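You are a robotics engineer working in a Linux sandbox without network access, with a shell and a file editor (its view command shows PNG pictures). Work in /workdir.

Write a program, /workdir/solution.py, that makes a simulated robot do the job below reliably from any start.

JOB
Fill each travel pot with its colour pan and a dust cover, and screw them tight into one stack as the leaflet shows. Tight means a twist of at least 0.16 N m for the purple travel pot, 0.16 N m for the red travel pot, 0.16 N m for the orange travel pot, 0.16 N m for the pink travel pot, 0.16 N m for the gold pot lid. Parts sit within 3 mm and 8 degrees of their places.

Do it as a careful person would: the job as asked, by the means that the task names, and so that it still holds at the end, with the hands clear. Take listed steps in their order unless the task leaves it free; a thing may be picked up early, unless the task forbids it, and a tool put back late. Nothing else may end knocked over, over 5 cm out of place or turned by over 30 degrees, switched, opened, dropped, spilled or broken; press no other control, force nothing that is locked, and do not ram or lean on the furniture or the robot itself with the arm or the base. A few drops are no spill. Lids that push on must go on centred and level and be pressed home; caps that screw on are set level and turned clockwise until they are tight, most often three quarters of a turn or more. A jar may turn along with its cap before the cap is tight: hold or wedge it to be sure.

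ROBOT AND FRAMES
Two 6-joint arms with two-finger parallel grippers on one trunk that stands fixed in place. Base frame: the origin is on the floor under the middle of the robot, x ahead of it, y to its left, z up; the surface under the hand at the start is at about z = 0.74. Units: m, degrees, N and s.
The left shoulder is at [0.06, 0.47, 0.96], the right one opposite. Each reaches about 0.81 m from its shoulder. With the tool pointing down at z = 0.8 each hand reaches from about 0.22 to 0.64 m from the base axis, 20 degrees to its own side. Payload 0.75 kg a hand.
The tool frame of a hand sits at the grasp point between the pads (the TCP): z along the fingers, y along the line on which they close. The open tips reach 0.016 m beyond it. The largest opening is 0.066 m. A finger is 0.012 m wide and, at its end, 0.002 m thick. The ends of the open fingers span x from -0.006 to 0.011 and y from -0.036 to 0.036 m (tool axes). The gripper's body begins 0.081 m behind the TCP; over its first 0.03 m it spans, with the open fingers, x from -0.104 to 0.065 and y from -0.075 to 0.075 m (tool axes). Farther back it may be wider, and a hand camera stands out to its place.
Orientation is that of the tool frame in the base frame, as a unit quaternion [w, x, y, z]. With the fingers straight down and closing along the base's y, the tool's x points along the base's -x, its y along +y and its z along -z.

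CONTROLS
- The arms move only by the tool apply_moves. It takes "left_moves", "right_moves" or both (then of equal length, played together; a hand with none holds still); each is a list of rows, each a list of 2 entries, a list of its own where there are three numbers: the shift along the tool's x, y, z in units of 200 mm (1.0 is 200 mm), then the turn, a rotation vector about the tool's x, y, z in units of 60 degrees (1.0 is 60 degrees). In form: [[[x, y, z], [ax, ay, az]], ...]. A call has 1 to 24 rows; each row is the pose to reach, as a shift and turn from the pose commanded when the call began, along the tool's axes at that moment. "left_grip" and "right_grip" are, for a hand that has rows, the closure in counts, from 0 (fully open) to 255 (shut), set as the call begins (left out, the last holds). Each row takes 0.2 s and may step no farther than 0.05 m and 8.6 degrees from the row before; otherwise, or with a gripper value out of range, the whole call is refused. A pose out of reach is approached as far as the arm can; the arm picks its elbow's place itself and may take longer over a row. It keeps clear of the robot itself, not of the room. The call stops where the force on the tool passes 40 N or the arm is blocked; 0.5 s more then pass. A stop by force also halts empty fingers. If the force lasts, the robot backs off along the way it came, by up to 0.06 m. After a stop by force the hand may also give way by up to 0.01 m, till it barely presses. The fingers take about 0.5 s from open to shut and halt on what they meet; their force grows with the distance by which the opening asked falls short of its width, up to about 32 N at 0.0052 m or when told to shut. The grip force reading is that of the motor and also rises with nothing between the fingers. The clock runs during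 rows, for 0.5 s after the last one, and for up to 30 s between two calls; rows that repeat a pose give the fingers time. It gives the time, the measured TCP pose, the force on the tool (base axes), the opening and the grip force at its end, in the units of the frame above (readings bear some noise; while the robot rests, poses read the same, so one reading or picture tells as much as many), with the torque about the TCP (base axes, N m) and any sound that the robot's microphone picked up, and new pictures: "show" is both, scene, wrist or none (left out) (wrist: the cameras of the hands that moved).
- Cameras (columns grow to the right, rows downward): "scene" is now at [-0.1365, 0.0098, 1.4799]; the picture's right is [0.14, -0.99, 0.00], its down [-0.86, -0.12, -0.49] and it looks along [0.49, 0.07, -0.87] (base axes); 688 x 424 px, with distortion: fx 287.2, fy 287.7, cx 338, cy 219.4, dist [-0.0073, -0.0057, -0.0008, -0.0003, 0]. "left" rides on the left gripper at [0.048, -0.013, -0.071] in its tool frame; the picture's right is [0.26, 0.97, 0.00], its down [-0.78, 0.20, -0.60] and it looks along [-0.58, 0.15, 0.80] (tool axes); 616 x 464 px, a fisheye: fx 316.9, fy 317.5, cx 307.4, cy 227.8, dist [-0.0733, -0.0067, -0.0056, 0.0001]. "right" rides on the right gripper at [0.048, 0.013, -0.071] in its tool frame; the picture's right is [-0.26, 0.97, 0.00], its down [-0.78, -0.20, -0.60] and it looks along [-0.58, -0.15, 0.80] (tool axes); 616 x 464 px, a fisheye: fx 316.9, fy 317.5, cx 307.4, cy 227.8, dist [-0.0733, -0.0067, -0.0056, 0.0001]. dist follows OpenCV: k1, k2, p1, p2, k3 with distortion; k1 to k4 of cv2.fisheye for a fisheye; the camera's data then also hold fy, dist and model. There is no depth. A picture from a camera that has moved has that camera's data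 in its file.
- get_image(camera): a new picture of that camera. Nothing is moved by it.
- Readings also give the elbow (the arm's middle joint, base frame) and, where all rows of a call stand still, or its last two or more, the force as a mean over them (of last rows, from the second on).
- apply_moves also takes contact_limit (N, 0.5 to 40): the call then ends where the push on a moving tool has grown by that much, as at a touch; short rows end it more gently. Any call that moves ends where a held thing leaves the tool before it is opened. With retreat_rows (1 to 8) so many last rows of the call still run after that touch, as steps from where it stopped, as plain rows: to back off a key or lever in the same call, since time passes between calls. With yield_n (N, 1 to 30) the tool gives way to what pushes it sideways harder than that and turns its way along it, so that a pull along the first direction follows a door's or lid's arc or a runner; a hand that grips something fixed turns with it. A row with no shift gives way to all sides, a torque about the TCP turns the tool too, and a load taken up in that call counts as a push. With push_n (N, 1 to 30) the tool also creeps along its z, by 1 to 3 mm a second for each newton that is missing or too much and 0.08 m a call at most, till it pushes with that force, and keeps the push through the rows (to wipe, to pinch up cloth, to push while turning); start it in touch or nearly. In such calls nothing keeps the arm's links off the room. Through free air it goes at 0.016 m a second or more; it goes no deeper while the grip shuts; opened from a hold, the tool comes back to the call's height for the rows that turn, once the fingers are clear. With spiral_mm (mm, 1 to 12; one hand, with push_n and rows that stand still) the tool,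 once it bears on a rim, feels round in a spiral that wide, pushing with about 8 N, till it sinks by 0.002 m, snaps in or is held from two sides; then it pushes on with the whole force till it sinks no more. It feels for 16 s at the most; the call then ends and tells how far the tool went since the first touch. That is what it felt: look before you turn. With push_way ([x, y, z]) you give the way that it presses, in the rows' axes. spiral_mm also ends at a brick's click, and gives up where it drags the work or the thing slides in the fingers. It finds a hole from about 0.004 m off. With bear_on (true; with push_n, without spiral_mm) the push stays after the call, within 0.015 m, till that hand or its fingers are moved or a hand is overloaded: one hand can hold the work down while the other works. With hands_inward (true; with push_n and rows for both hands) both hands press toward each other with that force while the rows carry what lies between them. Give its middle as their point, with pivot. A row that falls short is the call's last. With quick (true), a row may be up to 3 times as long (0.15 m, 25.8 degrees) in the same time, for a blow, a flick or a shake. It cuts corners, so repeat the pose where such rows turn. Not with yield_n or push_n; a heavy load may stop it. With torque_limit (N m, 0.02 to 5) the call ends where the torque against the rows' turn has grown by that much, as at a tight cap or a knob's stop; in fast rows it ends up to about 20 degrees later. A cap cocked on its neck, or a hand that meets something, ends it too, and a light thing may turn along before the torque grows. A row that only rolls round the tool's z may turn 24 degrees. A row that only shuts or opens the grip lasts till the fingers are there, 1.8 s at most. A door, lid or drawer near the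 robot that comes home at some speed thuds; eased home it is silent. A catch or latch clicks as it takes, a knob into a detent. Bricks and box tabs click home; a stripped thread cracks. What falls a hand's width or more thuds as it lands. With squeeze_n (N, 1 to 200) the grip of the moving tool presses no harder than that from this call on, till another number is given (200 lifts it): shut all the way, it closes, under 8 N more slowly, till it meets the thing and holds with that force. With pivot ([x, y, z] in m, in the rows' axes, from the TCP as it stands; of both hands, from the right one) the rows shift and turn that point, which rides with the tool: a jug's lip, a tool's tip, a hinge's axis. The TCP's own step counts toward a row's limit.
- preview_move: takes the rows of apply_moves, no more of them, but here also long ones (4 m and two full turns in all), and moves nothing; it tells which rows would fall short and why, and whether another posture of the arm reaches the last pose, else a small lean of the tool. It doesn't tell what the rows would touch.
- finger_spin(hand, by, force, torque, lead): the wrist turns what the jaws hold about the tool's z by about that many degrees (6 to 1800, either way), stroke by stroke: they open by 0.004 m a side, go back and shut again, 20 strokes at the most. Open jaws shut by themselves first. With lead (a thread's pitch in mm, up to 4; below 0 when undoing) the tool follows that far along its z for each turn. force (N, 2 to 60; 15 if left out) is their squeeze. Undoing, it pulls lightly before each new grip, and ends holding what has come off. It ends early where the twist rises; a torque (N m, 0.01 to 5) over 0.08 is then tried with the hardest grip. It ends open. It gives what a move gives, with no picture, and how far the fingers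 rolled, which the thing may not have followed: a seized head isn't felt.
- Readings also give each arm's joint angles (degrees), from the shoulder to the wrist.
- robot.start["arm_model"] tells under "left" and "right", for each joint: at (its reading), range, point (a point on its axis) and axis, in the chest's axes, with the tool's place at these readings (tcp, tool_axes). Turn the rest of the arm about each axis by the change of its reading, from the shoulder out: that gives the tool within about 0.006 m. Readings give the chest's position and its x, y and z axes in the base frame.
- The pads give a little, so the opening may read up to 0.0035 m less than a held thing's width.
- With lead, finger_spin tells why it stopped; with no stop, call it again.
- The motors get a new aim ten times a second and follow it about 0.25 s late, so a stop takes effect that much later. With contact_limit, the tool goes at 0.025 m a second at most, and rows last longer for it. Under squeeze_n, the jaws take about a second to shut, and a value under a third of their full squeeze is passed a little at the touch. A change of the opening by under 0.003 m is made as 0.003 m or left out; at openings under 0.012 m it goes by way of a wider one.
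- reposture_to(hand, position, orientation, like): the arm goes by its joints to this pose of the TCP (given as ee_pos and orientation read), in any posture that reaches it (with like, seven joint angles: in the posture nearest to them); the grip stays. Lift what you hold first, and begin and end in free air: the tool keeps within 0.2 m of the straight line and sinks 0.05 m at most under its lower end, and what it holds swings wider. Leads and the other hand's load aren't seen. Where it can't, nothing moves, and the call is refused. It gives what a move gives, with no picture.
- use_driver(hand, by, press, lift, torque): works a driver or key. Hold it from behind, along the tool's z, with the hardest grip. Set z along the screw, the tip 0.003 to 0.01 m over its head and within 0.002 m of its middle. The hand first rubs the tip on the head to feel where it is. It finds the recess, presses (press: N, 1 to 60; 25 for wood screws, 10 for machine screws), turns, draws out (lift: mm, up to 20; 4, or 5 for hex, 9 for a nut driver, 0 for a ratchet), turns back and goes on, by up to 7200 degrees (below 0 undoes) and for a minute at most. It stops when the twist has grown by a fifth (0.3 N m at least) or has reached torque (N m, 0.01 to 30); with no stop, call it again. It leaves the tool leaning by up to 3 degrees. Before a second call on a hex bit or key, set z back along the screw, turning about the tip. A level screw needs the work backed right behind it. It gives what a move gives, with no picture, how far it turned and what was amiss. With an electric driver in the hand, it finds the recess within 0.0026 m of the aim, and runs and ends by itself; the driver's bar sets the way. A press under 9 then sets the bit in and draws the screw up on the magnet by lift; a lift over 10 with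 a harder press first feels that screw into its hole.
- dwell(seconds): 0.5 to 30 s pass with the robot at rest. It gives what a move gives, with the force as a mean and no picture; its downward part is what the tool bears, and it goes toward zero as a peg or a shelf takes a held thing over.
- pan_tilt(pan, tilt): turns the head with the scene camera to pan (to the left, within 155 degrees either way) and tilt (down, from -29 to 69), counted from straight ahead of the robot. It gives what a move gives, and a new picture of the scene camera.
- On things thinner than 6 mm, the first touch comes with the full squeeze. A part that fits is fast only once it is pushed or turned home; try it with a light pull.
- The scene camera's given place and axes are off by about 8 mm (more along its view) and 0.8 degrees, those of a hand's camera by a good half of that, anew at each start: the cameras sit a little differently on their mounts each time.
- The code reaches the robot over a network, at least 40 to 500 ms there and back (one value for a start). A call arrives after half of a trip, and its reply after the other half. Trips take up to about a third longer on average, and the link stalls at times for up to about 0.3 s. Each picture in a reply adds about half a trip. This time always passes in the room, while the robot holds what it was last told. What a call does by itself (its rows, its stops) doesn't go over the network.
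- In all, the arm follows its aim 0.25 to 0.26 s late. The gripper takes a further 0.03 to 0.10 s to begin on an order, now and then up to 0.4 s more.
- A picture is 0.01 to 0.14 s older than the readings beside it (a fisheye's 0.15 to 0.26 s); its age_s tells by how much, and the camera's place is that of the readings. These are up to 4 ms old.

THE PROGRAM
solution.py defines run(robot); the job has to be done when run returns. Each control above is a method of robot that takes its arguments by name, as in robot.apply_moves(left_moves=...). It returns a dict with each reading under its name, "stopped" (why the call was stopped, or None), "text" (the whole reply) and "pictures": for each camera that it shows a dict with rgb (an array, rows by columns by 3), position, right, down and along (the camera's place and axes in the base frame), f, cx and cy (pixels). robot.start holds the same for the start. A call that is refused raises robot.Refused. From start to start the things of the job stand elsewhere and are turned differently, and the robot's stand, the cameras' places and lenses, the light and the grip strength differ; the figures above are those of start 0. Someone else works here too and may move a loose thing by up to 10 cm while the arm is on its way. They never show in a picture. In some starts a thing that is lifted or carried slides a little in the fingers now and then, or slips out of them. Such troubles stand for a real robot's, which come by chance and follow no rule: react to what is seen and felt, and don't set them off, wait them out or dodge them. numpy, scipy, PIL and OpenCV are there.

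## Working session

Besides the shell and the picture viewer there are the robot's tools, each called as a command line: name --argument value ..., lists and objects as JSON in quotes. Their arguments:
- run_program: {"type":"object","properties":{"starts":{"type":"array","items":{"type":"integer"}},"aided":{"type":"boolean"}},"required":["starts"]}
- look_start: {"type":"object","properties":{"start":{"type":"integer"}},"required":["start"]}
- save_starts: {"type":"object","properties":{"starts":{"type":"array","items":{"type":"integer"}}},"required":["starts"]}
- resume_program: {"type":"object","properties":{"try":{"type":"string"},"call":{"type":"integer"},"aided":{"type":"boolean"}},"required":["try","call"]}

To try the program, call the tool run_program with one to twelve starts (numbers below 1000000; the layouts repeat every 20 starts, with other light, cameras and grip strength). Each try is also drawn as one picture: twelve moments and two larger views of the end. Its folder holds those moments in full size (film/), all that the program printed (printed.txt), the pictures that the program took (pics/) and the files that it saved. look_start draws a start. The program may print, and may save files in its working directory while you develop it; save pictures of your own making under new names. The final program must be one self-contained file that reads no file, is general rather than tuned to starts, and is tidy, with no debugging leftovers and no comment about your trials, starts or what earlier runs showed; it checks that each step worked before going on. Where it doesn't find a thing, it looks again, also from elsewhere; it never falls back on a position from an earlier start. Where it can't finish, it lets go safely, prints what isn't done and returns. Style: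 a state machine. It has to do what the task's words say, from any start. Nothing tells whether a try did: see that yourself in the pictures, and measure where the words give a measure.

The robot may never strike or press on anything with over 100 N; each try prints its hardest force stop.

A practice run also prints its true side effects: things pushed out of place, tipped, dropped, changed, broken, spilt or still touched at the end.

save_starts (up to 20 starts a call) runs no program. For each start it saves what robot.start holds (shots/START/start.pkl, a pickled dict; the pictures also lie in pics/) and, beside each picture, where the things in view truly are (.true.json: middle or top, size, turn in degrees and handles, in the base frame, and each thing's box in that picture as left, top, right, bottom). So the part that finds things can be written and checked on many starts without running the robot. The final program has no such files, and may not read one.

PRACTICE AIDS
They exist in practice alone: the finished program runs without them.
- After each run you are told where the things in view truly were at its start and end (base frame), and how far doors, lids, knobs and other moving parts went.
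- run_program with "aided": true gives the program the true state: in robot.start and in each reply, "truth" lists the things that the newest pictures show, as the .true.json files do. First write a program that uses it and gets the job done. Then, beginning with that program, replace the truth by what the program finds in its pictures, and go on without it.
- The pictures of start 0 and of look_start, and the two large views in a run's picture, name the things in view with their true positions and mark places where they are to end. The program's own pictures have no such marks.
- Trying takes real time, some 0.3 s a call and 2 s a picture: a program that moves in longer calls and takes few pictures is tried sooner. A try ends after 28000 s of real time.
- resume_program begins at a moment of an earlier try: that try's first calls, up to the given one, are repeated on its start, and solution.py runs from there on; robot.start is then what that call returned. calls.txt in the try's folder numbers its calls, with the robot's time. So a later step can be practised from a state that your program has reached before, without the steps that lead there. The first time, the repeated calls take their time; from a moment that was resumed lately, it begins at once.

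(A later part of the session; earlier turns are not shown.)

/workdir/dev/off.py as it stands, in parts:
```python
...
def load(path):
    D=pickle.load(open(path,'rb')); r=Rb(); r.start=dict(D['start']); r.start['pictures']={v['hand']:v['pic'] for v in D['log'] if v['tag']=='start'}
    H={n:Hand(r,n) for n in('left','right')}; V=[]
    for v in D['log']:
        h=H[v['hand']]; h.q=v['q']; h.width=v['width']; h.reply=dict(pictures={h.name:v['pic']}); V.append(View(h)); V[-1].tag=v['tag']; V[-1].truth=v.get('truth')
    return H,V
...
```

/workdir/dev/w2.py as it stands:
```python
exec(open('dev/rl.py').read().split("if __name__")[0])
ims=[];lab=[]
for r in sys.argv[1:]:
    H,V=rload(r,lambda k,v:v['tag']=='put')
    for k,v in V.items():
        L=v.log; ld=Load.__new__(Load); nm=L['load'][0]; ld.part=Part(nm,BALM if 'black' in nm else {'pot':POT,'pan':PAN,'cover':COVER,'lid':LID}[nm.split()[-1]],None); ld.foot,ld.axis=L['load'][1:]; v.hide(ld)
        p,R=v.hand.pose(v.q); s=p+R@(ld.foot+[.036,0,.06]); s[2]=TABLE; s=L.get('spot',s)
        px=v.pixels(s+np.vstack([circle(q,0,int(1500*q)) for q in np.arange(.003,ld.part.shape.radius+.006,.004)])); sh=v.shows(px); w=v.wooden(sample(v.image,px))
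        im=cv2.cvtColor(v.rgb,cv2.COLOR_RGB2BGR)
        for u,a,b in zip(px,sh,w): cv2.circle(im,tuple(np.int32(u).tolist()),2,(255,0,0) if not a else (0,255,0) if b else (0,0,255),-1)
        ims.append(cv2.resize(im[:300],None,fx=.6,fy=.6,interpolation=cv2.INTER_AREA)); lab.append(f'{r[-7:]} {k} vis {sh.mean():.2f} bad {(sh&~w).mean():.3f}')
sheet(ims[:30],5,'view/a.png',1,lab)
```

View /workdir/view/a.png

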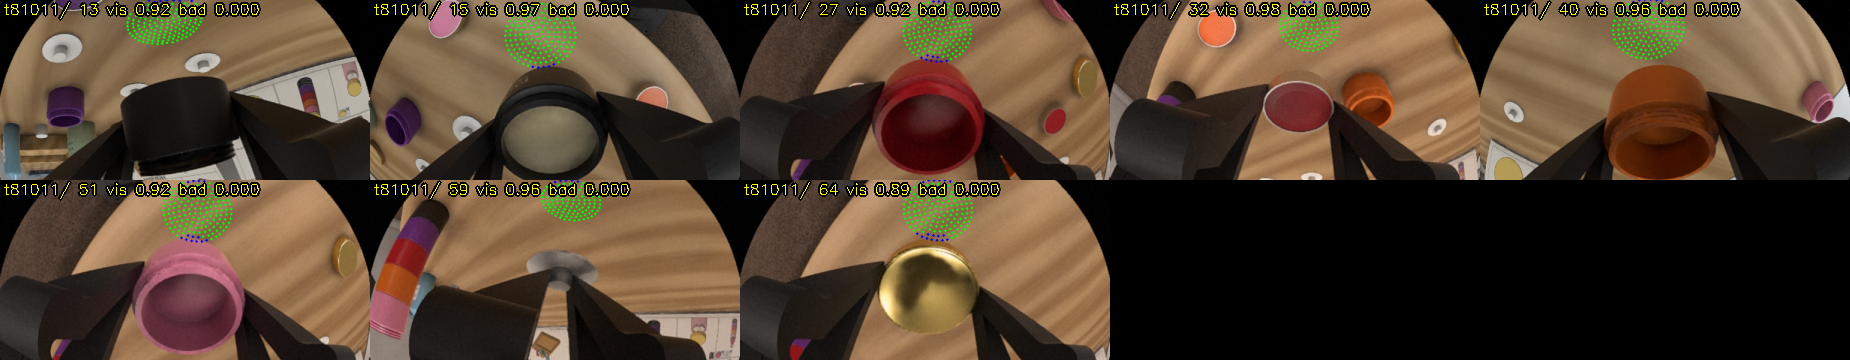

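run_program --starts '[435,436,441,449]' --aided true

```text
start 435: the program ran to its end; ended at 1092 s after 533 calls; force stops 0; side effects: none; picture: runs/044_start435/film.png
truly, at the start (base frame, m): black balm pot middle [0.503, -0.09, 0.756], turned 146.0 degrees; purple colour pan middle [0.587, -0.074, 0.745], turned -172.0 degrees; dust cover middle [0.457, -0.188, 0.745], turned 161.0 degrees; red colour pan middle [0.409, -0.047, 0.745], turned -2.0 degrees; dust cover middle [0.546, -0.21, 0.745], turned 127.0 degrees; orange colour pan middle [0.408, -0.311, 0.745], turned -87.0 degrees; dust cover middle [0.405, 0.084, 0.745], turned -2.0 degrees; pink colour pan middle [0.314, -0.296, 0.745], turned -168.0 degrees; dust cover middle [0.312, -0.194, 0.745], turned 133.0 degrees; purple travel pot middle [0.34, 0.064, 0.756], turned -102.0 degrees; red travel pot middle [0.298, 0.146, 0.756], turned -131.0 degrees; orange travel pot middle [0.481, 0.139, 0.756], turned -95.0 degrees; pink travel pot middle [0.485, 0.031, 0.756], turned 61.0 degrees; gold pot lid middle [0.29, -0.029, 0.746], turned 16.0 degrees; micellar water bottle middle [0.328, -0.42, 0.791], turned -90.0 degrees; white bottle cap middle [0.398, -0.42, 0.749], turned -90.0 degrees
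truly, at the end (base frame, m): black balm pot middle [0.33, -0.197, 0.756], turned 105.0 degrees; dust cover middle [0.33, -0.197, 0.867], turned -28.0 degrees; purple travel pot middle [0.33, -0.197, 0.781], turned 170.0 degrees; red travel pot middle [0.33, -0.197, 0.806], turned 150.0 degrees; orange travel pot middle [0.33, -0.197, 0.831], turned -162.0 degrees; pink travel pot middle [0.33, -0.197, 0.857], turned 1.0 degrees; gold pot lid middle [0.33, -0.197, 0.872], turned -36.0 degrees; micellar water bottle middle [0.328, -0.42, 0.791], turned -90.0 degrees; white bottle cap middle [0.398, -0.42, 0.749], turned -90.0 degrees; cotton pad jar middle [0.478, -0.415, 0.773], turned -90.0 degrees; toss basket middle [0.508, 0.435, 0.768], turned -90.0 degrees; pink lip cream middle [0.463, 0.555, 0.773], turned -98.0 degrees; bamboo caddy middle [0.428, -0.575, 0.756], turned -90.0 degrees; brown lip cream middle [0.538, 0.555, 0.789], turned -83.0 degrees; bamboo jar lid middle [0.568, -0.41, 0.747], turned -90.0 degrees
Trouble after 0 of 13 steps: something lies where the cover was to go
Trouble after 0 of 13 steps: something lies where the black pot was to go
Trouble after 0 of 13 steps: something lies where the black pot was to go
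The stack is filled and tight.
done 13 calls 533 views 105 real 1463

start 436: the program ran to its end; ended at 1344 s after 612 calls; force stops 0; side effects: none; picture: runs/044_start436/film.png
truly, at the start (base frame, m): black balm pot middle [0.412, 0.241, 0.756], turned -31.0 degrees; purple colour pan middle [0.599, -0.151, 0.745], turned 73.0 degrees; dust cover middle [0.5, 0.109, 0.745], turned -142.0 degrees; red colour pan middle [0.391, 0.153, 0.745], turned 100.0 degrees; dust cover middle [0.333, -0.057, 0.745], turned 48.0 degrees; orange colour pan middle [0.575, 0.053, 0.745], turned 50.0 degrees; dust cover middle [0.495, -0.145, 0.745], turned 94.0 degrees; pink colour pan middle [0.495, -0.073, 0.745], turned 73.0 degrees; dust cover middle [0.355, -0.154, 0.745], turned -135.0 degrees; purple travel pot middle [0.563, 0.184, 0.756], turned -2.0 degrees; red travel pot middle [0.33, 0.242, 0.756], turned 113.0 degrees; orange travel pot middle [0.573, -0.03, 0.756], turned -110.0 degrees; pink travel pot middle [0.393, 0.078, 0.756], turned -174.0 degrees; gold pot lid middle [0.406, -0.04, 0.746], turned 168.0 degrees; toss basket middle [0.508, 0.535, 0.768], turned -90.0 degrees; micellar water bottle middle [0.328, -0.32, 0.791], turned -90.0 degrees
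truly, at the end (base frame, m): black balm pot middle [0.337, -0.173, 0.756], turned 37.0 degrees; dust cover middle [0.337, -0.173, 0.867], turned -176.0 degrees; purple travel pot middle [0.337, -0.173, 0.781], turned -83.0 degrees; red travel pot middle [0.337, -0.173, 0.806], turned 61.0 degrees; orange travel pot middle [0.337, -0.173, 0.831], turned -48.0 degrees; pink travel pot middle [0.337, -0.173, 0.857], turned 121.0 degrees; gold pot lid middle [0.337, -0.173, 0.872], turned 127.0 degrees; micellar water bottle middle [0.328, -0.32, 0.791], turned -90.0 degrees; white bottle cap middle [0.398, -0.32, 0.749], turned -90.0 degrees; bamboo caddy middle [0.428, -0.475, 0.756], turned -90.0 degrees; cotton pad jar middle [0.478, -0.315, 0.773], turned -90.0 degrees; toss basket middle [0.508, 0.535, 0.768], turned -90.0 degrees; pink lip cream middle [0.463, 0.655, 0.773], turned -98.0 degrees; bamboo jar lid middle [0.568, -0.31, 0.747], turned -90.0 degrees; face brush middle [0.623, -0.41, 0.787], turned -90.0 degrees
Trouble after 0 of 13 steps: something lies where the cover was to go
Trouble after 0 of 13 steps: a joint is at its end
Trouble after 0 of 13 steps: a joint is at its end
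Trouble after 2 of 13 steps: the cover is not where it was
The stack is filled and tight.
done 13 calls 612 views 121 real 1797

start 441: the program ran to its end; ended at 1386 s after 583 calls; force stops 0; side effects: none; picture: runs/044_start441/film.png
truly, at the start (base frame, m): black balm pot middle [0.333, -0.113, 0.756], turned 122.0 degrees; purple colour pan middle [0.607, 0.036, 0.745], turned -15.0 degrees; dust cover middle [0.66, -0.095, 0.745], turned 35.0 degrees; red colour pan middle [0.345, 0.083, 0.745], turned -162.0 degrees; dust cover middle [0.568, -0.051, 0.745], turned -90.0 degrees; orange colour pan middle [0.552, -0.131, 0.745], turned -5.0 degrees; dust cover middle [0.376, -0.342, 0.745], turned -83.0 degrees; pink colour pan middle [0.454, -0.28, 0.745], turned 142.0 degrees; dust cover middle [0.344, -0.257, 0.745], turned 16.0 degrees; purple travel pot middle [0.475, -0.154, 0.756], turned -106.0 degrees; red travel pot middle [0.359, 0.001, 0.756], turned 175.0 degrees; orange travel pot middle [0.63, -0.19, 0.756], turned -85.0 degrees; pink travel pot middle [0.447, 0.068, 0.756], turned 173.0 degrees; gold pot lid middle [0.449, -0.073, 0.746], turned -124.0 degrees; micellar water bottle middle [0.378, -0.47, 0.791], turned -90.0 degrees; white bottle cap middle [0.448, -0.47, 0.749], turned -90.0 degrees
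truly, at the end (base frame, m): black balm pot middle [0.338, -0.141, 0.756], turned 128.0 degrees; pink colour pan middle [0.337, -0.142, 0.856], turned -145.0 degrees; purple travel pot middle [0.338, -0.141, 0.781], turned -115.0 degrees; red travel pot middle [0.338, -0.141, 0.806], turned 167.0 degrees; orange travel pot middle [0.338, -0.141, 0.831], turned -58.0 degrees; pink travel pot middle [0.338, -0.141, 0.857], turned -174.0 degrees; gold pot lid middle [0.338, -0.141, 0.872], turned 174.0 degrees; micellar water bottle middle [0.378, -0.47, 0.791], turned -90.0 degrees; white bottle cap middle [0.448, -0.47, 0.749], turned -90.0 degrees; pink lip cream middle [0.513, 0.505, 0.773], turned -98.0 degrees; cotton pad jar middle [0.528, -0.465, 0.773], turned -90.0 degrees; toss basket middle [0.558, 0.385, 0.768], turned -90.0 degrees; purple lip cream middle [0.513, 0.57, 0.773], turned -88.0 degrees; brown lip cream middle [0.588, 0.505, 0.789], turned -83.0 degrees; bamboo caddy middle [0.478, -0.625, 0.756], turned -90.0 degrees; orange lip cream middle [0.588, 0.57, 0.789], turned -93.0 degrees
Trouble after 0 of 13 steps: something lies where the black pot was to go
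Trouble after 0 of 13 steps: something lies where the black pot was to go
Trouble after 0 of 13 steps: something lies where the black pot was to go
Trouble after 1 of 13 steps: something lies where the purple pan was to go
Trouble after 1 of 13 steps: something lies where the purple pan was to go
Trouble after 1 of 13 steps: something lies where the purple pan was to go
Trouble after 1 of 13 steps: something lies where the purple pan was to go
Trouble after 1 of 13 steps: out of reach
The stack is filled and tight.
done 13 calls 583 views 112 real 1818

start 449: the program ran to its end; ended at 311 s after 131 calls; force stops 0; side effects: stack foot is still touched; picture: runs/044_start449/film.png
truly, at the start (base frame, m): black balm pot middle [0.5, 0.074, 0.756], turned 18.0 degrees; purple colour pan middle [0.728, -0.324, 0.745], turned 169.0 degrees; dust cover middle [0.641, -0.14, 0.745], turned -56.0 degrees; red colour pan middle [0.399, -0.202, 0.745], turned 164.0 degrees; dust cover middle [0.416, -0.033, 0.745], turned -137.0 degrees; orange colour pan middle [0.663, -0.278, 0.745], turned -22.0 degrees; dust cover middle [0.594, -0.035, 0.745], turned -179.0 degrees; pink colour pan middle [0.531, -0.282, 0.745], turned -162.0 degrees; dust cover middle [0.644, 0.075, 0.745], turned 165.0 degrees; purple travel pot middle [0.532, 0.182, 0.756], turned 133.0 degrees; red travel pot middle [0.562, -0.114, 0.756], turned 146.0 degrees; orange travel pot middle [0.466, -0.12, 0.756], turned 111.0 degrees; pink travel pot middle [0.403, 0.074, 0.756], turned -153.0 degrees; gold pot lid middle [0.375, -0.107, 0.746], turned 86.0 degrees; bamboo caddy middle [0.528, -0.575, 0.756], turned -90.0 degrees; micellar water bottle middle [0.428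, -0.42, 0.791], turned -90.0 degrees
truly, at the end (base frame, m): black balm pot middle [0.464, -0.237, 1.205], turned 67.0 degrees; purple colour pan middle [0.728, -0.324, 0.745], turned 169.0 degrees; dust cover middle [0.641, -0.14, 0.745], turned -56.0 degrees; red colour pan middle [0.433, -0.263, 0.745], turned 153.0 degrees; dust cover middle [0.416, -0.033, 0.745], turned -137.0 degrees; orange colour pan middle [0.663, -0.278, 0.745], turned -22.0 degrees; dust cover middle [0.594, -0.035, 0.745], turned -179.0 degrees; pink colour pan middle [0.531, -0.282, 0.745], turned -162.0 degrees; dust cover middle [0.644, 0.075, 0.745], turned 165.0 degrees; purple travel pot middle [0.532, 0.182, 0.756], turned 133.0 degrees; red travel pot middle [0.562, -0.114, 0.756], turned 146.0 degrees; orange travel pot middle [0.466, -0.12, 0.756], turned 111.0 degrees; pink travel pot middle [0.403, 0.074, 0.756], turned -153.0 degrees; gold pot lid middle [0.375, -0.107, 0.746], turned 86.0 degrees; pink lip cream middle [0.563, 0.555, 0.773], turned -98.0 degrees; toss basket middle [0.608, 0.435, 0.768], turned -90.0 degrees
er 0 of 13 steps: it found no way there; nothing moved
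Trouble after 0 of 13 steps: it found no way there; nothing moved
Trouble after 0 of 13 steps: it found no way there; nothing moved
Trouble after 0 of 13 steps: it found no way there; nothing moved
Trouble after 0 of 13 steps: it found no way there; nothing moved
Trouble after 0 of 13 steps: it found no way there; nothing moved
Trouble after 0 of 13 steps: it found no way there; nothing moved
Trouble after 0 of 13 steps: it found no way there; nothing moved
Trouble after 0 of 13 steps: it found no way there; nothing moved
Trouble after 0 of 13 steps: it found no way there; nothing moved
Trouble after 0 of 13 steps: it found no way there; nothing moved
Trouble after 0 of 13 steps: it found no way there; nothing moved
Trouble after 0 of 13 steps: it found no way there; nothing moved
Trouble after 0 of 13 steps: it found no way there; nothing moved
Trouble after 0 of 13 steps: it found no way there; nothing moved
Trouble after 0 of 13 steps: it found no way there; nothing moved
Trouble after 0 of 13 steps: it found no way there; nothing moved
Trouble after 0 of 13 steps: it found no way there; nothing moved
Trouble after 0 of 13 steps: it found no way there; nothing moved
Trouble after 0 of 13 steps: it found no way there; nothing moved
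Trouble after 0 of 13 steps: it found no way there; nothing moved
Trouble after 0 of 13 steps: a joint is at its end
Trouble after 0 of 13 steps: a joint is at its end
Trouble after 0 of 13 steps: a joint is at its end
Trouble after 0 of 13 steps: a joint is at its end
Trouble after 0 of 13 steps: a joint is at its end
Trouble after 0 of 13 steps: a joint is at its end
Trouble after 0 of 13 steps: a joint is at its end
Trouble after 0 of 13 steps: a joint is at its end
Trouble after 0 of 13 steps: a joint is at its end
Trouble after 0 of 13 steps: a joint is at its end
Trouble after 0 of 13 steps: a joint is at its end
Trouble after 0 of 13 steps: a joint is at its end
Trouble after 0 of 13 steps: a joint is at its end
Trouble after 0 of 13 steps: too many tries
Trouble after 0 of 13 steps: a joint is at its end
Trouble after 0 of 13 steps: a joint is at its end
Trouble after 0 of 13 steps: a joint is at its end
Trouble after 0 of 13 steps: a joint is at its end
Trouble after 0 of 13 steps: a joint is at its end
Not done: purple pot, purple pan, cover, red pot, red pan, cover, orange pot, orange pan, cover, pink pot, pink pan, cover, lid
done 0 calls 109 views 42 real 383
```

```bash
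cd /workdir; grep -n -A45 INJECT runs/044_start449/trace.txt | cut -c1-190 | head -150
```

```text
43:INJECT pink pan [ 0.53 -0.28  0.74] spot [ 0.5  -0.29  0.74]
44-PICK 0 right red pan real 72
45-  #16 62.6 r st [ 396.11 -198.51  808.65    0.3    -0.11] w 65.9 F [1.9, 1.4, -3.0] M [-0.04, -0.05, 0.05]  
46-     miss [-0.13  0.44 -0.35  0.3  -0.11] lag [-0.12 -0.12  0.11  0.22 -0.11  0.02]
47-   view 12 right 
48-   find_part: support 1.00 [ 397.23 -198.74  740.06] moved [0.99 0.21 0.06]
49-  #17 64.9 r st [ 397.25 -199.8   760.32   -0.07   -0.27] w 52.1 F [-1.4, -2.2, -1.7] M [0.21, -0.1, -0.04]  
50-     miss [ 0.01 -1.06 -0.71 -0.07 -0.27] lag [ 0.16 -0.12  0.07 -0.09 -0.19  0.02]
51-  #18 66.5 r st [ 397.72 -199.17  760.55    0.11    0.15] w 52.1 F [-0.9, -1.4, -1.7] M [0.18, -0.13, -0.02]  
52-     miss [ 0.49 -0.43 -0.48  0.11  0.15] lag [ 0.06 -0.01 -0.12  0.09  0.28  0.  ]
53-  #19 68.2 r st [ 397.56 -198.89  760.63    0.1     0.17] w 34.3 F [1.1, 0.6, 0.8] M [-0.09, -0.01, 0.05]  
54-  #20 70.2 r st [ 397.63 -199.41  785.4     0.13    0.25] w 34.3 F [4.8, 4.0, -3.2] M [-0.06, 0.21, -0.01]  
55-     miss [ 0.07 -0.51 -0.22  0.03  0.09] lag [ 0.05  0.04 -0.16  0.02  0.16  0.01]
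56-PUT 0 right real 92
57-  #21 73.2 r st [ 535.   -278.4   820.44    0.03   -0.06] w 34.3 F [-3.1, -1.6, -2.3] M [0.07, -0.06, -0.03]  
58-     miss [ 0.37 -0.97 -0.15  0.03 -0.06] lag [ 0.09 -0.04  0.05  0.01 -0.06  0.02]
59-   view 13 right 
60-   held: support 0.95 foot [-0.   -0.07 24.56] d [-0.23 -0.07  3.97] axis [-2.03 -0.04] was [-0.17  0.01]
61-   BARE vis 1.00 bad 0.123
62-TROUBLE something lies where the red pan was to go
63-RECOVER 0  real 97
64-FREE 0 right real 97
65-  #22 75.4 r st [ 534.54 -278.17  840.44    0.07   -0.22] w 34.3 F [3.9, 0.3, -1.5] M [0.07, -0.01, 0.0]  
66-     miss [-0.47  0.24 -0.    0.03 -0.16] lag [-0.01 -0.05  0.08 -0.1  -0.2   0.11]
67-  #23 76.4 r st [ 534.46 -278.18  840.3     0.07   -0.18] w 34.3 F [6.3, 2.7, -0.7] M [-0.02, 0.17, -0.02]  
68-PUT 0 right real 101
69-  #24 78.8 r st [ 458.16 -242.99  825.95    0.14    2.09] w 34.3 F [-1.4, -1.3, -2.1] M [0.05, -0.2, 0.01]  
70-     miss [-0.48  0.65  0.17  0.14  0.07] lag [-0.02  0.06 -0.07 -0.21  0.07  0.33]
71-   view 14 right 
72-   held: support 0.94 foot [-0.02 -0.06 24.66] d [-0.02  0.01  0.1 ] axis [-1.77 -0.56] was [-2.03 -0.04]
73-   BARE vis 1.00 bad 0.000
74-  #25 81.2 r st [ 429.04 -260.29  790.03    0.25    2.27] w 34.3 F [-0.4, -0.7, -0.1] M [0.0, -0.06, -0.02]  
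75-     miss [-0.16  0.08  0.49  0.25  0.24] lag [-0.08  0.17 -0.2   0.22  0.26  0.01]
76-  #26 83.1 r st [ 428.72 -261.09  765.86   -0.06    1.77] w 34.3 F [-1.4, -0.3, -1.3] M [0.11, -0.18, -0.02]  
77-     miss [-0.57 -0.75  1.22 -0.06 -0.01] lag [ 0.03  0.24 -0.21  0.11 -0.06 -0.17]
78-  #27 84.7 r st [ 429.23 -260.79  765.47   -0.06    1.92] w 34.3 F [-2.2, -1.8, -0.8] M [0.15, -0.18, -0.02]  
79-     miss [-0.06 -0.46  1.33 -0.06  0.14] lag [-0.    0.28 -0.2   0.11  0.06 -0.17]
80-  #28 86.0 r st [ 429.2  -260.65  765.58   -0.07    1.93] w 50.2 F [-0.2, -1.1, -0.5] M [0.13, -0.15, -0.01]  
81-  #29 88.2 r st [ 429.38 -260.44  813.37    0.25    2.  ] w 50.2 F [1.5, 0.8, -2.0] M [0.03, -0.22, 0.05]  
82-     miss [ 0.18  0.21 -0.22  0.31  0.07] lag [ 0.09 -0.03 -0.   -0.29  0.09  0.52]
83-SEARCH 0  real 115
84-  #30 92.0 r st [ 250.51 -401.42 1020.19    0.29   -0.42] w 50.2 F [3.3, 0.9, -0.1] M [-0.16, 0.14, 0.0]  
85-     miss [ 0.51 -1.42  0.19  0.29 -0.42] lag [ 0.45 -0.25  0.21 -0.09 -0.32  0.39]
86-  #31 94.9 l st [330.45 220.79 949.44  21.68   0.35] w 65.9 F [0.0, -0.7, -0.8] M [0.0, 0.04, -0.06]  
87-     miss [ 0.45  0.79 -0.56 -0.28  0.35] lag [-0.02  0.13 -0.27  0.27  0.36  0.  ]
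88-   view 15 left 
--
125:INJECT cover [ 0.64 -0.14  0.74] spot [ 0.66 -0.15  0.74]
126-PICK 0 right black pot real 173
127-  #44 144.7 r st [491.41  75.18 805.86 -10.15  38.71] w 65.9 F [4.4, 7.7, -1.4] M [-0.18, 0.06, -0.01]  
128-     miss [-2.08 -0.03 -1.09 -0.15 -0.29] lag [-0.11  0.1  -0.29 -0.11 -0.05 -0.1 ]
129-   view 25 right 
130-   find_part: support 0.99 [496.22  77.6  740.09] moved [0.85 0.71 0.09]
131-  #45 147.0 r st [492.62  76.25 758.21 -10.21  38.66] w 65.9 F [-5.1, -7.0, -0.5] M [0.17, -0.11, 0.05]  
132-     miss [-1.72  0.33 -0.79 -0.21 -0.34] lag [-0.12 -0.04  0.06 -0.18 -0.32 -0.04]
133-  #46 148.7 r st [493.24  76.27 759.55 -10.02  39.12] w 65.9 F [-4.4, -4.7, -0.7] M [0.15, -0.14, 0.06]  
134-     miss [-1.09  0.34  0.55 -0.02  0.12] lag [-0.12  0.23 -0.43  0.38  0.23 -0.35]
135-  #47 150.2 r st [493.15  75.8  758.49 -10.03  38.8 ] w 65.9 F [-2.6, -4.9, -0.8] M [0.19, -0.07, 0.05]  
136-     miss [-1.19 -0.12 -0.51 -0.03 -0.2 ] lag [-0.09  0.06 -0.14  0.07 -0.15 -0.05]
137-  #48 151.8 r st [493.52  76.85 759.28 -10.01  39.11] w 65.9 F [0.1, 0.7, -1.7] M [0.13, -0.15, 0.03]  
138-     miss [-0.81  0.92  0.29 -0.01  0.11] lag [-0.04  0.07 -0.13 -0.32  0.25  0.15]
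139-  #49 153.5 r st [494.12  76.42 759.59  -9.98  39.15] w 48.6 F [5.2, 8.3, 0.4] M [0.01, -0.08, 0.07]  
140-  #50 155.5 r st [492.02  75.92 778.83 -10.08  38.7 ] w 48.6 F [10.6, 14.1, -5.0] M [-0.15, 0.13, -0.11]  
141-     miss [-2.1  -0.5  -5.77 -0.11 -0.45] lag [-0.12 -0.35 -0.13  0.07  0.07 -0.19]
142-PUT 0 right real 190
143-  #51 159.4 r st [ 643.85 -151.98  829.28   -9.98   39.13] w 48.6 F [0.7, 1.3, -0.3] M [-0.12, 0.12, -0.03]  
144-     miss [-0.71 -0.65  0.47  0.02 -0.02] lag [-0.03  0.19 -0.29  0.3   0.01 -0.2 ]
145-   view 26 right 
146-   held: support 0.89 foot [10.61 -0.03 16.94] d [ 0.09 -0.03  0.3 ] axis [-36.56  -0.14] was [-36.18   0.14]
147-   BARE vis 0.96 bad 0.286
148-TROUBLE something lies where the black pot was to go
149-RECOVER 0  real 197
150-FREE 0 right real 197
151-  #52 161.6 r st [ 643.38 -151.26  848.     -9.89   38.95] w 48.6 F [0.4, 0.2, -2.7] M [0.14, -0.13, 0.04]  
152-     miss [-0.47  0.72 -1.28  0.09 -0.18] lag [-0.03 -0.15  0.12 -0.33 -0.09  0.36]
153-  #53 162.6 r st [ 644.02 -151.13  848.81  -10.03   39.24] w 48.6 F [4.4, 2.3, -1.0] M [0.01, 0.11, -0.07]  
154-PUT 0 right real 201
155-  #54 165.2 r st [ 611.44 -188.87  830.26   19.88   39.69] w 48.6 F [3.1, 1.2, -1.1] M [0.07, 0.21, 0.05]  
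156-     miss [ 0.47  0.76  1.28 -0.12  0.04] lag [-0.05  0.02  0.2   0.24 -0.14 -0.4 ]
157-   view 27 right 
158-   held: support 0.93 foot [10.82 -0.11 16.8 ] d [ 0.21 -0.09 -0.14] axis [-36.55  -0.04] was [-36.56  -0.14]
159-   BARE vis 0.93 bad 0.000
160-  #55 167.5 r st [ 616.89 -181.49  784.26   20.05   39.36] w 48.6 F [-2.6, -0.8, -0.7] M [-0.05, -0.17, -0.1]  
161-     miss [-1.3   0.43 -0.56  0.05 -0.29] lag [-0.11  0.04 -0.07  0.5  -0.11 -0.42]
162-  #56 169.5 r st [ 618.13 -181.69  758.47   19.91   39.41] w 48.6 F [1.8, 0.5, -0.9] M [-0.02, 0.11, 0.12]  
163-     miss [-0.17 -0.02 -1.38 -0.09 -0.23] lag [-0.04 -0.14  0.12  0.58  0.01 -0.62]
164-  #57 170.7 r st [ 618.46 -180.43  759.57   20.17   39.83] w 64.8 F [1.5, 0.3, -1.3] M [-0.04, 0.06, 0.13]  
165-  #58 172.9 r st [ 619.55 -179.06  809.14   20.35   40.24] w 64.8 F [4.6, 2.1, -0.8] M [-0.08, 0.17, 0.11]  
166-     miss [1.09 1.37 1.58 0.18 0.42] lag [ 0.   -0.03  0.21 -0.54  0.04  0.66]
167-SEARCH 0  real 215
168-  #59 177.8 r st [ 249.9  -400.84 1018.06    0.31   -0.3 ] w 64.8 F [3.8, -0.2, 1.3] M [-0.14, 0.18, -0.02]  
169-     miss [-0.1  -0.84 -1.94  0.31 -0.3 ] lag [ 0.02 -0.15 -0.22  0.17  0.12  0.09]
170-  #60 180.8 l st [328.63 221.87 949.96  20.4   -0.15] w 65.9 F [-1.6, 2.3, -3.2] M [-0.19, -0.14, 0.04]  
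--
208:INJECT cover [ 0.41 -0.03  0.74] spot [ 0.4  -0.04  0.74]
209-PICK 0 right black pot real 271
210-  #73 230.5 r st [ 619.1  -182.92  808.97   10.06   21.09] w 64.8 F [5.1, 2.5, -1.0] M [-0.11, 0.03, 0.06]  
211-     miss [0.37 0.19 0.6  0.06 0.09] lag [ 0.07 -0.02  0.14 -0.27 -0.09  0.21]
212-   view 38 right 
213-   find_part: support 0.94 [ 619.25 -181.48  739.07] moved [-0.63  0.77 -0.93]
214-  #74 232.8 r st [ 618.35 -181.88  758.86   10.1    20.98] w 64.8 F [-1.9, -0.8, -1.6] M [0.07, -0.08, -0.04]  
215-     miss [ 0.24  0.47 -1.05  0.1  -0.02] lag [-0.05 -0.2   0.24  0.05 -0.03  0.07]
216-  #75 234.5 r st [ 618.31 -182.07  759.64    9.73   21.  ] w 64.8 F [-5.3, -2.4, -0.7] M [0.1, -0.18, -0.02]  
217-     miss [ 0.21  0.27 -0.27 -0.27 -0.  ] lag [-0.03 -0.1   0.14  0.06 -0.04 -0.33]
218-  #76 236.2 r st [ 617.64 -182.64  759.95    9.81   20.65] w 48.6 F [-6.6, -2.8, -0.1] M [-0.01, -0.11, -0.03]  
219-  #77 238.7 r st [ 619.11 -182.49  787.93    9.88   21.15] w 47.3 F [6.2, 3.9, -0.4] M [-0.14, 0.13, 0.03]  
220-     miss [1.47 0.16 2.98 0.07 0.49] lag [ 0.02  0.26 -0.1  -0.01  0.28  0.1 ]
221-PUT 0 right real 286
222-  #78 242.8 r st [409.82 -29.92 827.09  -0.26  20.37] w 47.3 F [1.3, -1.2, -2.4] M [0.2, -0.05, -0.08]  
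223-     miss [-0.78 -0.06 -2.17 -0.26 -0.28] lag [-0.03 -0.22  0.05 -0.1  -0.09 -0.16]
224-   view 39 right 
225-   held: support 0.56 foot [-3.18 -0.   12.22] d [-8.52 -0.   -7.58] axis [-38.6    0.76] was [-20.21   0.07]
226-   BARE vis 1.00 bad 0.448
227-TROUBLE something lies where the black pot was to go
228-RECOVER 0  real 292
229-FREE 0 right real 292
230-  #79 245.0 r st [410.29 -30.1  845.81  -0.33  20.46] w 47.3 F [3.9, 4.7, -1.4] M [-0.25, 0.06, 0.04]  
231-     miss [ 0.47 -0.17 -1.28 -0.08  0.09] lag [ 0.04 -0.1  -0.12  0.02  0.3  -0.09]
232-  #80 246.0 r st [410.44 -29.81 845.84  -0.33  20.61] w 47.3 F [3.1, 4.4, -0.9] M [-0.19, 0.08, 0.03]  
233-PUT 0 right real 295
234-  #81 248.9 r st [417.22 -29.35 815.2  -30.32  42.15] w 47.0 F [0.4, 1.4, -1.9] M [0.01, 0.07, -0.09]  
235-     miss [-0.01 -0.57 -0.28 -0.32 -0.2 ] lag [ 0.05  0.01  0.03 -0.43 -0.05  0.06]
236-   view 40 right 
237-   held: support 0.66 foot [-10.71  -0.57   4.58] d [-7.53 -0.57 -7.64] axis [-44.02  -0.41] was [-38.6    0.76]
238-   BARE vis 1.00 bad 0.571
239-TROUBLE something lies where the black pot was to go
240-RECOVER 0  real 301
241-FREE 0 right real 301
242-  #82 251.1 r st [416.37 -30.64 833.8  -30.32  41.85] w 47.0 F [1.1, 1.3, -2.0] M [-0.05, -0.01, 0.0]  
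243-     miss [-0.85 -1.29 -1.4   0.   -0.31] lag [ 0.05  0.05 -0.27 -0.31  0.11  0.21]
244-  #83 252.1 r st [416.49 -30.06 834.58 -30.51  42.06] w 47.0 F [2.3, 4.7, -1.7] M [-0.11, 0.02, -0.22]  
245-PUT 0 right real 304
246-RECOVER 0  real 304
247-FREE 0 right real 304
248-  #84 254.1 r st [415.55 -31.43 853.33 -30.44  41.7 ] w 47.0 F [-1.1, -1.3, -1.3] M [-0.04, -0.03, 0.0]  
249-     miss [-0.94 -1.36 -1.25  0.07 -0.37] lag [ 0.09  0.12 -0.33 -0.47  0.2   0.39]
250-  #85 255.0 r st [416.25 -31.03 854.02 -30.78  41.94] w 47.0 F [2.6, 4.7, -1.2] M [-0.1, 0.03, -0.22]  
251-PUT 0 right real 308
252-  #86 259.6 r st [ 491.44 -227.28  802.47   50.39   44.74] w 47.3 F [-4.9, -1.4, 0.6] M [-0.03, -0.03, 0.05]  
253-     miss [-2.78 -0.11 -1.08  0.39 -0.26] lag [-0.06  0.04 -0.21  0.4   0.17  0.02]
```

```bash
cd /workdir; for s in 435 436 441; do echo == $s; grep -n "INJECT\|BARE\|TROUBLE\|^PUT\|^site\|^FREE" runs/044_start$s/trace.txt | cut -c1-120 | head -48; done
```

```text
== 435
40:site [ 0.33 -0.19  0.74] right
43:INJECT red pan [ 0.41 -0.05  0.74] spot [ 0.38 -0.06  0.74]
54:PUT 0 right real 78
59:   BARE vis 1.00 bad 0.123
60:TROUBLE something lies where the cover was to go
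62:FREE 0 right real 83
66:PUT 0 right real 86
71:   BARE vis 1.00 bad 0.000
118:site [ 0.33 -0.2   0.74] right
120:INJECT cover [ 0.45 -0.19  0.74] spot [ 0.47 -0.16  0.74]
137:PUT 0 right real 167
142:   BARE vis 0.98 bad 0.104
143:TROUBLE something lies where the black pot was to go
145:FREE 0 right real 171
149:PUT 0 right real 174
154:   BARE vis 0.99 bad 0.000
201:site [ 0.33 -0.2   0.74] right
203:INJECT cover [ 0.45 -0.19  0.74] spot [ 0.44 -0.17  0.74]
216:PUT 0 right real 250
221:   BARE vis 0.99 bad 0.286
222:TROUBLE something lies where the black pot was to go
224:FREE 0 right real 254
228:PUT 0 right real 257
233:   BARE vis 0.97 bad 0.000
280:site [ 0.33 -0.2   0.74] right
299:PUT 0 right real 336
304:   BARE vis 0.97 bad 0.000
327:PUT 0 left real 360
332:   BARE vis 0.95 bad 0.000
453:PUT 1 right real 507
458:   BARE vis 1.00 bad 0.000
548:PUT 3 left real 578
553:   BARE vis 0.92 bad 0.000
759:PUT 6 left real 795
764:   BARE vis 0.90 bad 0.000
959:PUT 9 left real 1022
964:   BARE vis 0.92 bad 0.000
1135:PUT 11 left real 1241
1140:   BARE vis 1.00 bad 0.000
== 436
40:site [ 0.34 -0.19  0.74] right
43:INJECT cover [ 0.5  -0.15  0.74] spot [ 0.47 -0.17  0.74]
54:PUT 0 right real 90
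59:   BARE vis 1.00 bad 0.158
60:TROUBLE something lies where the cover was to go
62:FREE 0 right real 96
66:PUT 0 right real 99
71:   BARE vis 1.00 bad 0.000
118:site [ 0.34 -0.19  0.74] right
120:INJECT lid [ 0.41 -0.05  0.74] spot [ 0.39 -0.03  0.74]
138:PUT 0 left real 187
140:FREE 0 left real 187
144:PUT 0 left real 192
149:   BARE vis 0.94 bad 0.000
196:site [ 0.34 -0.19  0.74] right
198:INJECT cover [ 0.33 -0.06  0.74] spot [ 0.35 -0.07  0.74]
215:PUT 0 left real 279
217:FREE 0 left real 279
221:PUT 0 left real 282
226:   BARE vis 0.94 bad 0.000
272:site [ 0.34 -0.19  0.74] right
288:PUT 0 left real 362
293:   BARE vis 0.94 bad 0.000
320:PUT 0 left real 394
325:   BARE vis 0.94 bad 0.000
483:TROUBLE the cover is not where it was
485:FREE 2 right real 591
585:PUT 3 left real 689
590:   BARE vis 0.95 bad 0.000
733:PUT 4 left real 880
738:   BARE vis 1.00 bad 0.000
848:PUT 6 right real 972
853:   BARE vis 0.99 bad 0.000
1036:PUT 7 left real 1255
1041:   BARE vis 1.00 bad 0.000
1145:PUT 9 left real 1358
1150:   BARE vis 0.97 bad 0.000
1313:PUT 11 left real 1575
1318:   BARE vis 1.00 bad 0.000
== 441
40:site [ 0.34 -0.14  0.74] right
42:INJECT lid [ 0.45 -0.07  0.74] spot [ 0.41 -0.09  0.74]
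55:PUT 0 right real 90
60:   BARE vis 0.94 bad 0.045
61:TROUBLE something lies where the black pot was to go
63:FREE 0 right real 95
67:PUT 0 right real 100
72:   BARE vis 0.86 bad 0.370
73:TROUBLE something lies where the black pot was to go
75:FREE 0 right real 104
79:PUT 0 right real 109
84:   BARE vis 0.94 bad 0.000
131:site [ 0.34 -0.14  0.74] right
133:INJECT purple pot [ 0.48 -0.15  0.74] spot [ 0.46 -0.13  0.74]
150:PUT 0 right real 198
155:   BARE vis 0.95 bad 0.390
156:TROUBLE something lies where the black pot was to go
158:FREE 0 right real 203
162:PUT 0 right real 207
167:   BARE vis 0.93 bad 0.000
216:site [ 0.34 -0.14  0.74] right
230:PUT 0 right real 296
235:   BARE vis 0.95 bad 0.000
343:INJECT red pot [0.36 0.   0.74] spot [ 0.38 -0.01  0.74]
363:PUT 1 left real 469
368:   BARE vis 0.96 bad 0.965
369:TROUBLE something lies where the purple pan was to go
371:FREE 1 left real 474
375:PUT 1 left real 478
380:   BARE vis 1.00 bad 0.412
381:TROUBLE something lies where the purple pan was to go
383:FREE 1 left real 483
387:PUT 1 left real 487
392:   BARE vis 1.00 bad 0.482
393:TROUBLE something lies where the purple pan was to go
395:FREE 1 left real 491
399:PUT 1 left real 495
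404:   BARE vis 0.96 bad 0.044
405:TROUBLE something lies where the purple pan was to go
407:FREE 1 left real 501
411:PUT 1 left real 505
413:TROUBLE out of reach
415:FREE 1 left real 510
419:PUT 1 left real 514
424:   BARE vis 1.00 bad 0.000
493:PUT 1 left real 601
498:   BARE vis 0.96 bad 0.000
781:PUT 6 right real 914
```

```bash
cd /workdir; sed -n 253,300p runs/044_start449/trace.txt | cut -c1-190; echo; sed -n 120,150p runs/044_start436/trace.txt | cut -c1-170; echo; sed -n 405,426p runs/044_start441/trace.txt | cut -c1-250; python3 dev/w2.py 044_start449/ 044_start441/; python3 - <<'E'
import pickle,numpy as np
D=pickle.load(open('/workdir/runs/044_start449/log.pkl','rb'))['log']
for k in range(38,len(D)):
    print(k,[(t['centre'],t['tilt']) for t in D[k]['truth'] if 'black' in t['name']])
E
```

```text
     miss [-2.78 -0.11 -1.08  0.39 -0.26] lag [-0.06  0.04 -0.21  0.4   0.17  0.02]
   view 41 right 
   held: support 0.65 foot [-10.36   0.57  11.39] d [0.34 1.14 6.81] axis [-48.98  -0.72] was [-44.02  -0.41]
   BARE vis 1.00 bad 0.636
TROUBLE something lies where the black pot was to go
RECOVER 0  real 315
FREE 0 right real 315
  #87 261.7 r st [ 491.48 -227.64  821.13   50.63   44.61] w 47.3 F [4.6, 0.8, -2.4] M [-0.04, 0.05, 0.12]  
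     miss [ 0.05 -0.35 -1.34  0.24 -0.13] lag [ 0.   -0.18  0.09  0.12 -0.02  0.21]
RECOVER 0  real 318
FREE 0 right real 318
  #88 264.0 r st [ 490.71 -228.1   839.97   50.53   44.47] w 47.3 F [-0.1, -0.7, -2.3] M [0.08, 0.04, -0.06]  
     miss [-0.78 -0.46 -1.16 -0.1  -0.15] lag [-0.    0.01 -0.23 -0.03 -0.2   0.04]
RECOVER 0  real 320
FREE 0 right real 320
  #89 266.3 r st [ 489.03 -228.8   858.12   50.93   44.23] w 47.3 F [2.3, 0.9, -0.9] M [0.03, 0.09, 0.18]  
     miss [-1.68 -0.7  -1.85  0.4  -0.24] lag [ 0.01 -0.07 -0.2   0.23  0.08  0.34]
RECOVER 0  real 323
FREE 0 right real 323
  #90 268.5 r st [ 487.35 -229.37  877.22   51.08   43.99] w 47.3 F [0.7, 0.2, -2.4] M [0.01, -0.03, 0.02]  
     miss [-1.68 -0.57 -0.89  0.15 -0.23] lag [-0.02  0.11 -0.29  0.22 -0.02  0.06]
RECOVER 0  real 326
FREE 0 right real 326
  #91 270.7 r st [ 486.02 -229.81  896.38   51.53   43.73] w 47.3 F [2.6, 0.6, -1.5] M [-0.05, 0.12, 0.19]  
     miss [-1.33 -0.44 -0.84  0.45 -0.27] lag [ 0.   -0.04  0.02  0.43  0.32  0.03]
RECOVER 0  real 329
FREE 0 right real 329
  #92 273.0 r st [ 484.52 -230.67  914.58   51.7    43.51] w 47.3 F [3.8, 0.3, -1.7] M [-0.02, 0.15, 0.17]  
     miss [-1.5  -0.86 -1.8   0.17 -0.22] lag [ 0.02 -0.   -0.29  0.14  0.02  0.17]
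RECOVER 0  real 332
FREE 0 right real 332
  #93 275.2 r st [ 482.86 -231.78  932.42   51.84   43.18] w 47.3 F [2.7, -0.1, -2.0] M [0.03, 0.16, 0.15]  
     miss [-1.66 -1.11 -2.16  0.14 -0.33] lag [ 0.01  0.02 -0.34  0.25 -0.01  0.04]
RECOVER 0  real 335
FREE 0 right real 335
  #94 277.4 r st [ 481.89 -232.59  950.76   52.15   42.9 ] w 47.3 F [4.6, 1.3, -1.2] M [-0.01, 0.13, 0.18]  
     miss [-0.98 -0.8  -1.66  0.31 -0.28] lag [-0.02  0.01 -0.23  0.23 -0.05  0.3 ]
RECOVER 0  real 338
FREE 0 right real 338
  #95 279.6 r st [ 480.62 -233.14  968.45   52.12   42.71] w 47.3 F [-2.2, -0.2, -2.7] M [0.07, -0.06, -0.09]  
     miss [-1.27 -0.55 -2.31 -0.03 -0.19] lag [ 0.    0.02 -0.41  0.04 -0.18  0.12]
RECOVER 0  real 341
FREE 0 right real 341
  #96 281.9 r st [ 479.53 -233.89  985.21   52.33   42.36] w 47.3 F [1.0, 0.1, -1.9] M [0.07, 0.14, 0.05]  
     miss [-1.09 -0.75 -3.24  0.21 -0.36] lag [-0.01 -0.18 -0.23  0.23  0.06  0.12]
RECOVER 0  real 344
FREE 0 right real 344
  #97 284.1 r st [ 477.96 -234.67 1003.07   52.43   42.24] w 47.3 F [-5.0, -1.7, -3.0] M [0.1, -0.09, -0.11]  

INJECT lid [ 0.41 -0.05  0.74] spot [ 0.39 -0.03  0.74]
PICK 0 left black pot real 167
  #42 136.1 r st [ 250.33 -400.07 1019.53   -0.05   -0.17] w 65.9 F [4.1, 1.2, 1.4] M [-0.12, 0.08, -0.01]  
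     miss [ 0.33 -0.07 -0.47 -0.05 -0.17] lag [-0.03 -0.16  0.03  0.09 -0.02 -0.13]
  #43 139.5 l st [343.22 311.45 904.12 -43.61  23.95] w 65.9 F [-4.3, 1.1, 0.9] M [0.06, 0.18, -0.14]  
  #44 142.7 l st [420.14 236.29 805.01 -80.31  44.83] w 65.9 F [-5.7, 0.3, -0.9] M [0.18, -0.22, 0.06]  
     miss [-1.33  0.36 -1.13 -0.31 -0.17] lag [-0.07 -0.06 -0.06  0.25 -0.02  0.07]
   view 25 left 
   find_part: support 0.95 [420.81 233.07 740.39] moved [ 0.43 -0.25  0.39]
  #45 144.9 l st [421.81 237.06 757.85 -80.36  44.68] w 65.9 F [-0.2, 0.3, -1.0] M [-0.01, 0.05, -0.07]  
     miss [-0.1   1.38 -0.49 -0.36 -0.32] lag [ 0.05  0.01  0.06  0.46 -0.   -0.19]
  #46 146.4 l st [422.36 236.54 758.68 -80.35  44.83] w 65.9 F [3.6, -0.2, -2.2] M [-0.09, 0.2, -0.12]  
     miss [ 0.45  0.87  0.34 -0.35 -0.17] lag [0.07 0.08 0.01 0.22 0.03 0.18]
  #47 147.8 l st [421.87 236.26 757.91 -80.27  45.  ] w 65.9 F [-4.3, 0.3, -0.4] M [0.04, -0.18, 0.18]  
     miss [-0.04  0.58 -0.43 -0.27 -0.  ] lag [ 0.06 -0.08  0.06  0.13 -0.09  0.18]
  #48 149.4 l st [421.96 236.25 758.   -80.35  44.99] w 48.6 F [0.6, -0.1, 0.4] M [0.03, 0.08, -0.16]  
  #49 151.3 l st [422.47 236.14 783.31 -80.23  44.91] w 48.6 F [0.8, -0.7, -2.1] M [0.05, -0.11, 0.11]  
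     miss [ 0.51 -0.11  0.31  0.12 -0.08] lag [-0.01  0.11 -0.11 -0.13  0.23  0.11]
PUT 0 left real 187
RECOVER 0  real 187
FREE 0 left real 187
  #50 153.2 l st [421.11 236.86 803.96 -80.3   44.8 ] w 48.6 F [-1.8, 0.1, -1.4] M [-0.04, 0.08, -0.06]  
     miss [-1.36  0.73  0.66 -0.07 -0.11] lag [-0.    0.3  -0.38  0.1   0.09  0.1 ]
  #51 154.1 l st [421.07 236.87 803.93 -80.44  44.8 ] w 48.6 F [3.1, -0.4, -2.1] M [-0.02, 0.07, -0.05]  
PUT 0 left real 192
  #52 156.4 l st [431.71 261.59 826.6  -60.2   44.72] w 48.6 F [1.0, -0.2, -1.0] M [0.02, -0.07, 0.1]  
     miss [ 1.89  1.26  0.92 -0.2  -0.28] lag [ 0.1   0.1   0.23  0.41  0.09 -0.33]
   view 26 left 
   held: support 0.82 foot [10.4   0.01 15.27] d [0.2  0.01 0.29] axis [-40.75   0.37] was [-40.51   0.14]
   BARE vis 0.94 bad 0.000
  #53 158.6 l st [431.22 242.79 781.92 -60.16  44.92] w 48.3 F [1.7, -1.6, -1.6] M [0.13, -0.08, 0.0]  

TROUBLE something lies where the purple pan was to go
RECOVER 1  real 501
FREE 1 left real 501
  #151 415.9 l st [373.53  47.43 849.07  29.99  39.13] w 34.3 F [0.9, -3.2, -2.6] M [-0.02, -0.03, -0.06]  
     miss [-0.77 -0.34  0.02 -0.39 -0.04] lag [ 0.05  0.13 -0.22 -0.06  0.48  0.34]
  #152 417.0 l st [373.14  47.91 848.7   30.16  38.94] w 34.3 F [-0.4, 1.1, -2.6] M [-0.09, 0.02, -0.17]  
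PUT 1 left real 505
  #153 419.5 l st [383.47  78.28 841.14  -0.37  39.5 ] w 34.3 F [5.7, -6.8, -4.6] M [0.18, 0.09, 0.01] ["left hand out of reach, approached as far as the arm can: row 7 (row 7: the arm can't take that pose from this posture; short by 0.003 m and 2.0 
TROUBLE out of reach
RECOVER 1  real 510
FREE 1 left real 510
  #154 421.8 l st [387.31  79.   876.8   -0.08  41.22] w 34.3 F [-2.7, 2.8, -1.9] M [-0.16, -0.11, 0.04]  
     miss [ 3.83  0.72 15.66  0.3   1.72] lag [ 0.58  1.87 -0.18 -3.89 -0.01  3.29]
  #155 423.1 l st [389.04  79.9  877.24  -0.17  41.39] w 34.3 F [1.9, -2.5, -0.7] M [0.14, 0.16, 0.06]  
PUT 1 left real 514
  #156 426.7 l st [400.23 129.55 826.63 -50.18  39.36] w 34.3 F [-4.0, 1.7, -0.3] M [-0.01, -0.15, 0.16]  
     miss [-1.    2.92 -1.88 -0.18 -0.39] lag [ 0.04  0.02 -0.13  0.07  0.05  0.03]
   view 49 left black pot [ 339 -143  756] t0 y99 | purple pot [ 339 -143  781] t0 y-144
   held: support 0.91 foot [ 8.06  0.16 18.6 ] d [ 0.28 -0.1  -0.11] axis [-36.45  -0.24] was [-36.64   0.04]
   BARE vis 1.00 bad 0.000
  #157 429.4 l st [400.38 115.86 784.1  -50.04  39.51] w 34.3 F [-0.6, -0.2, -0.3] M [0.05, 0.06, -0.11]  
     miss [ 0.   -0.11 -0.26 -0.04 -0.24] lag [-0.05 -0.01  0.07  0.26  0.03 -0.26]
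38 [([0.622, -0.184, 0.756], 0)]
39 [([0.414, -0.031, 0.803], 1)]
40 [([0.429, -0.029, 0.792], 21)]
41 [([0.492, -0.218, 0.782], 24)]
```

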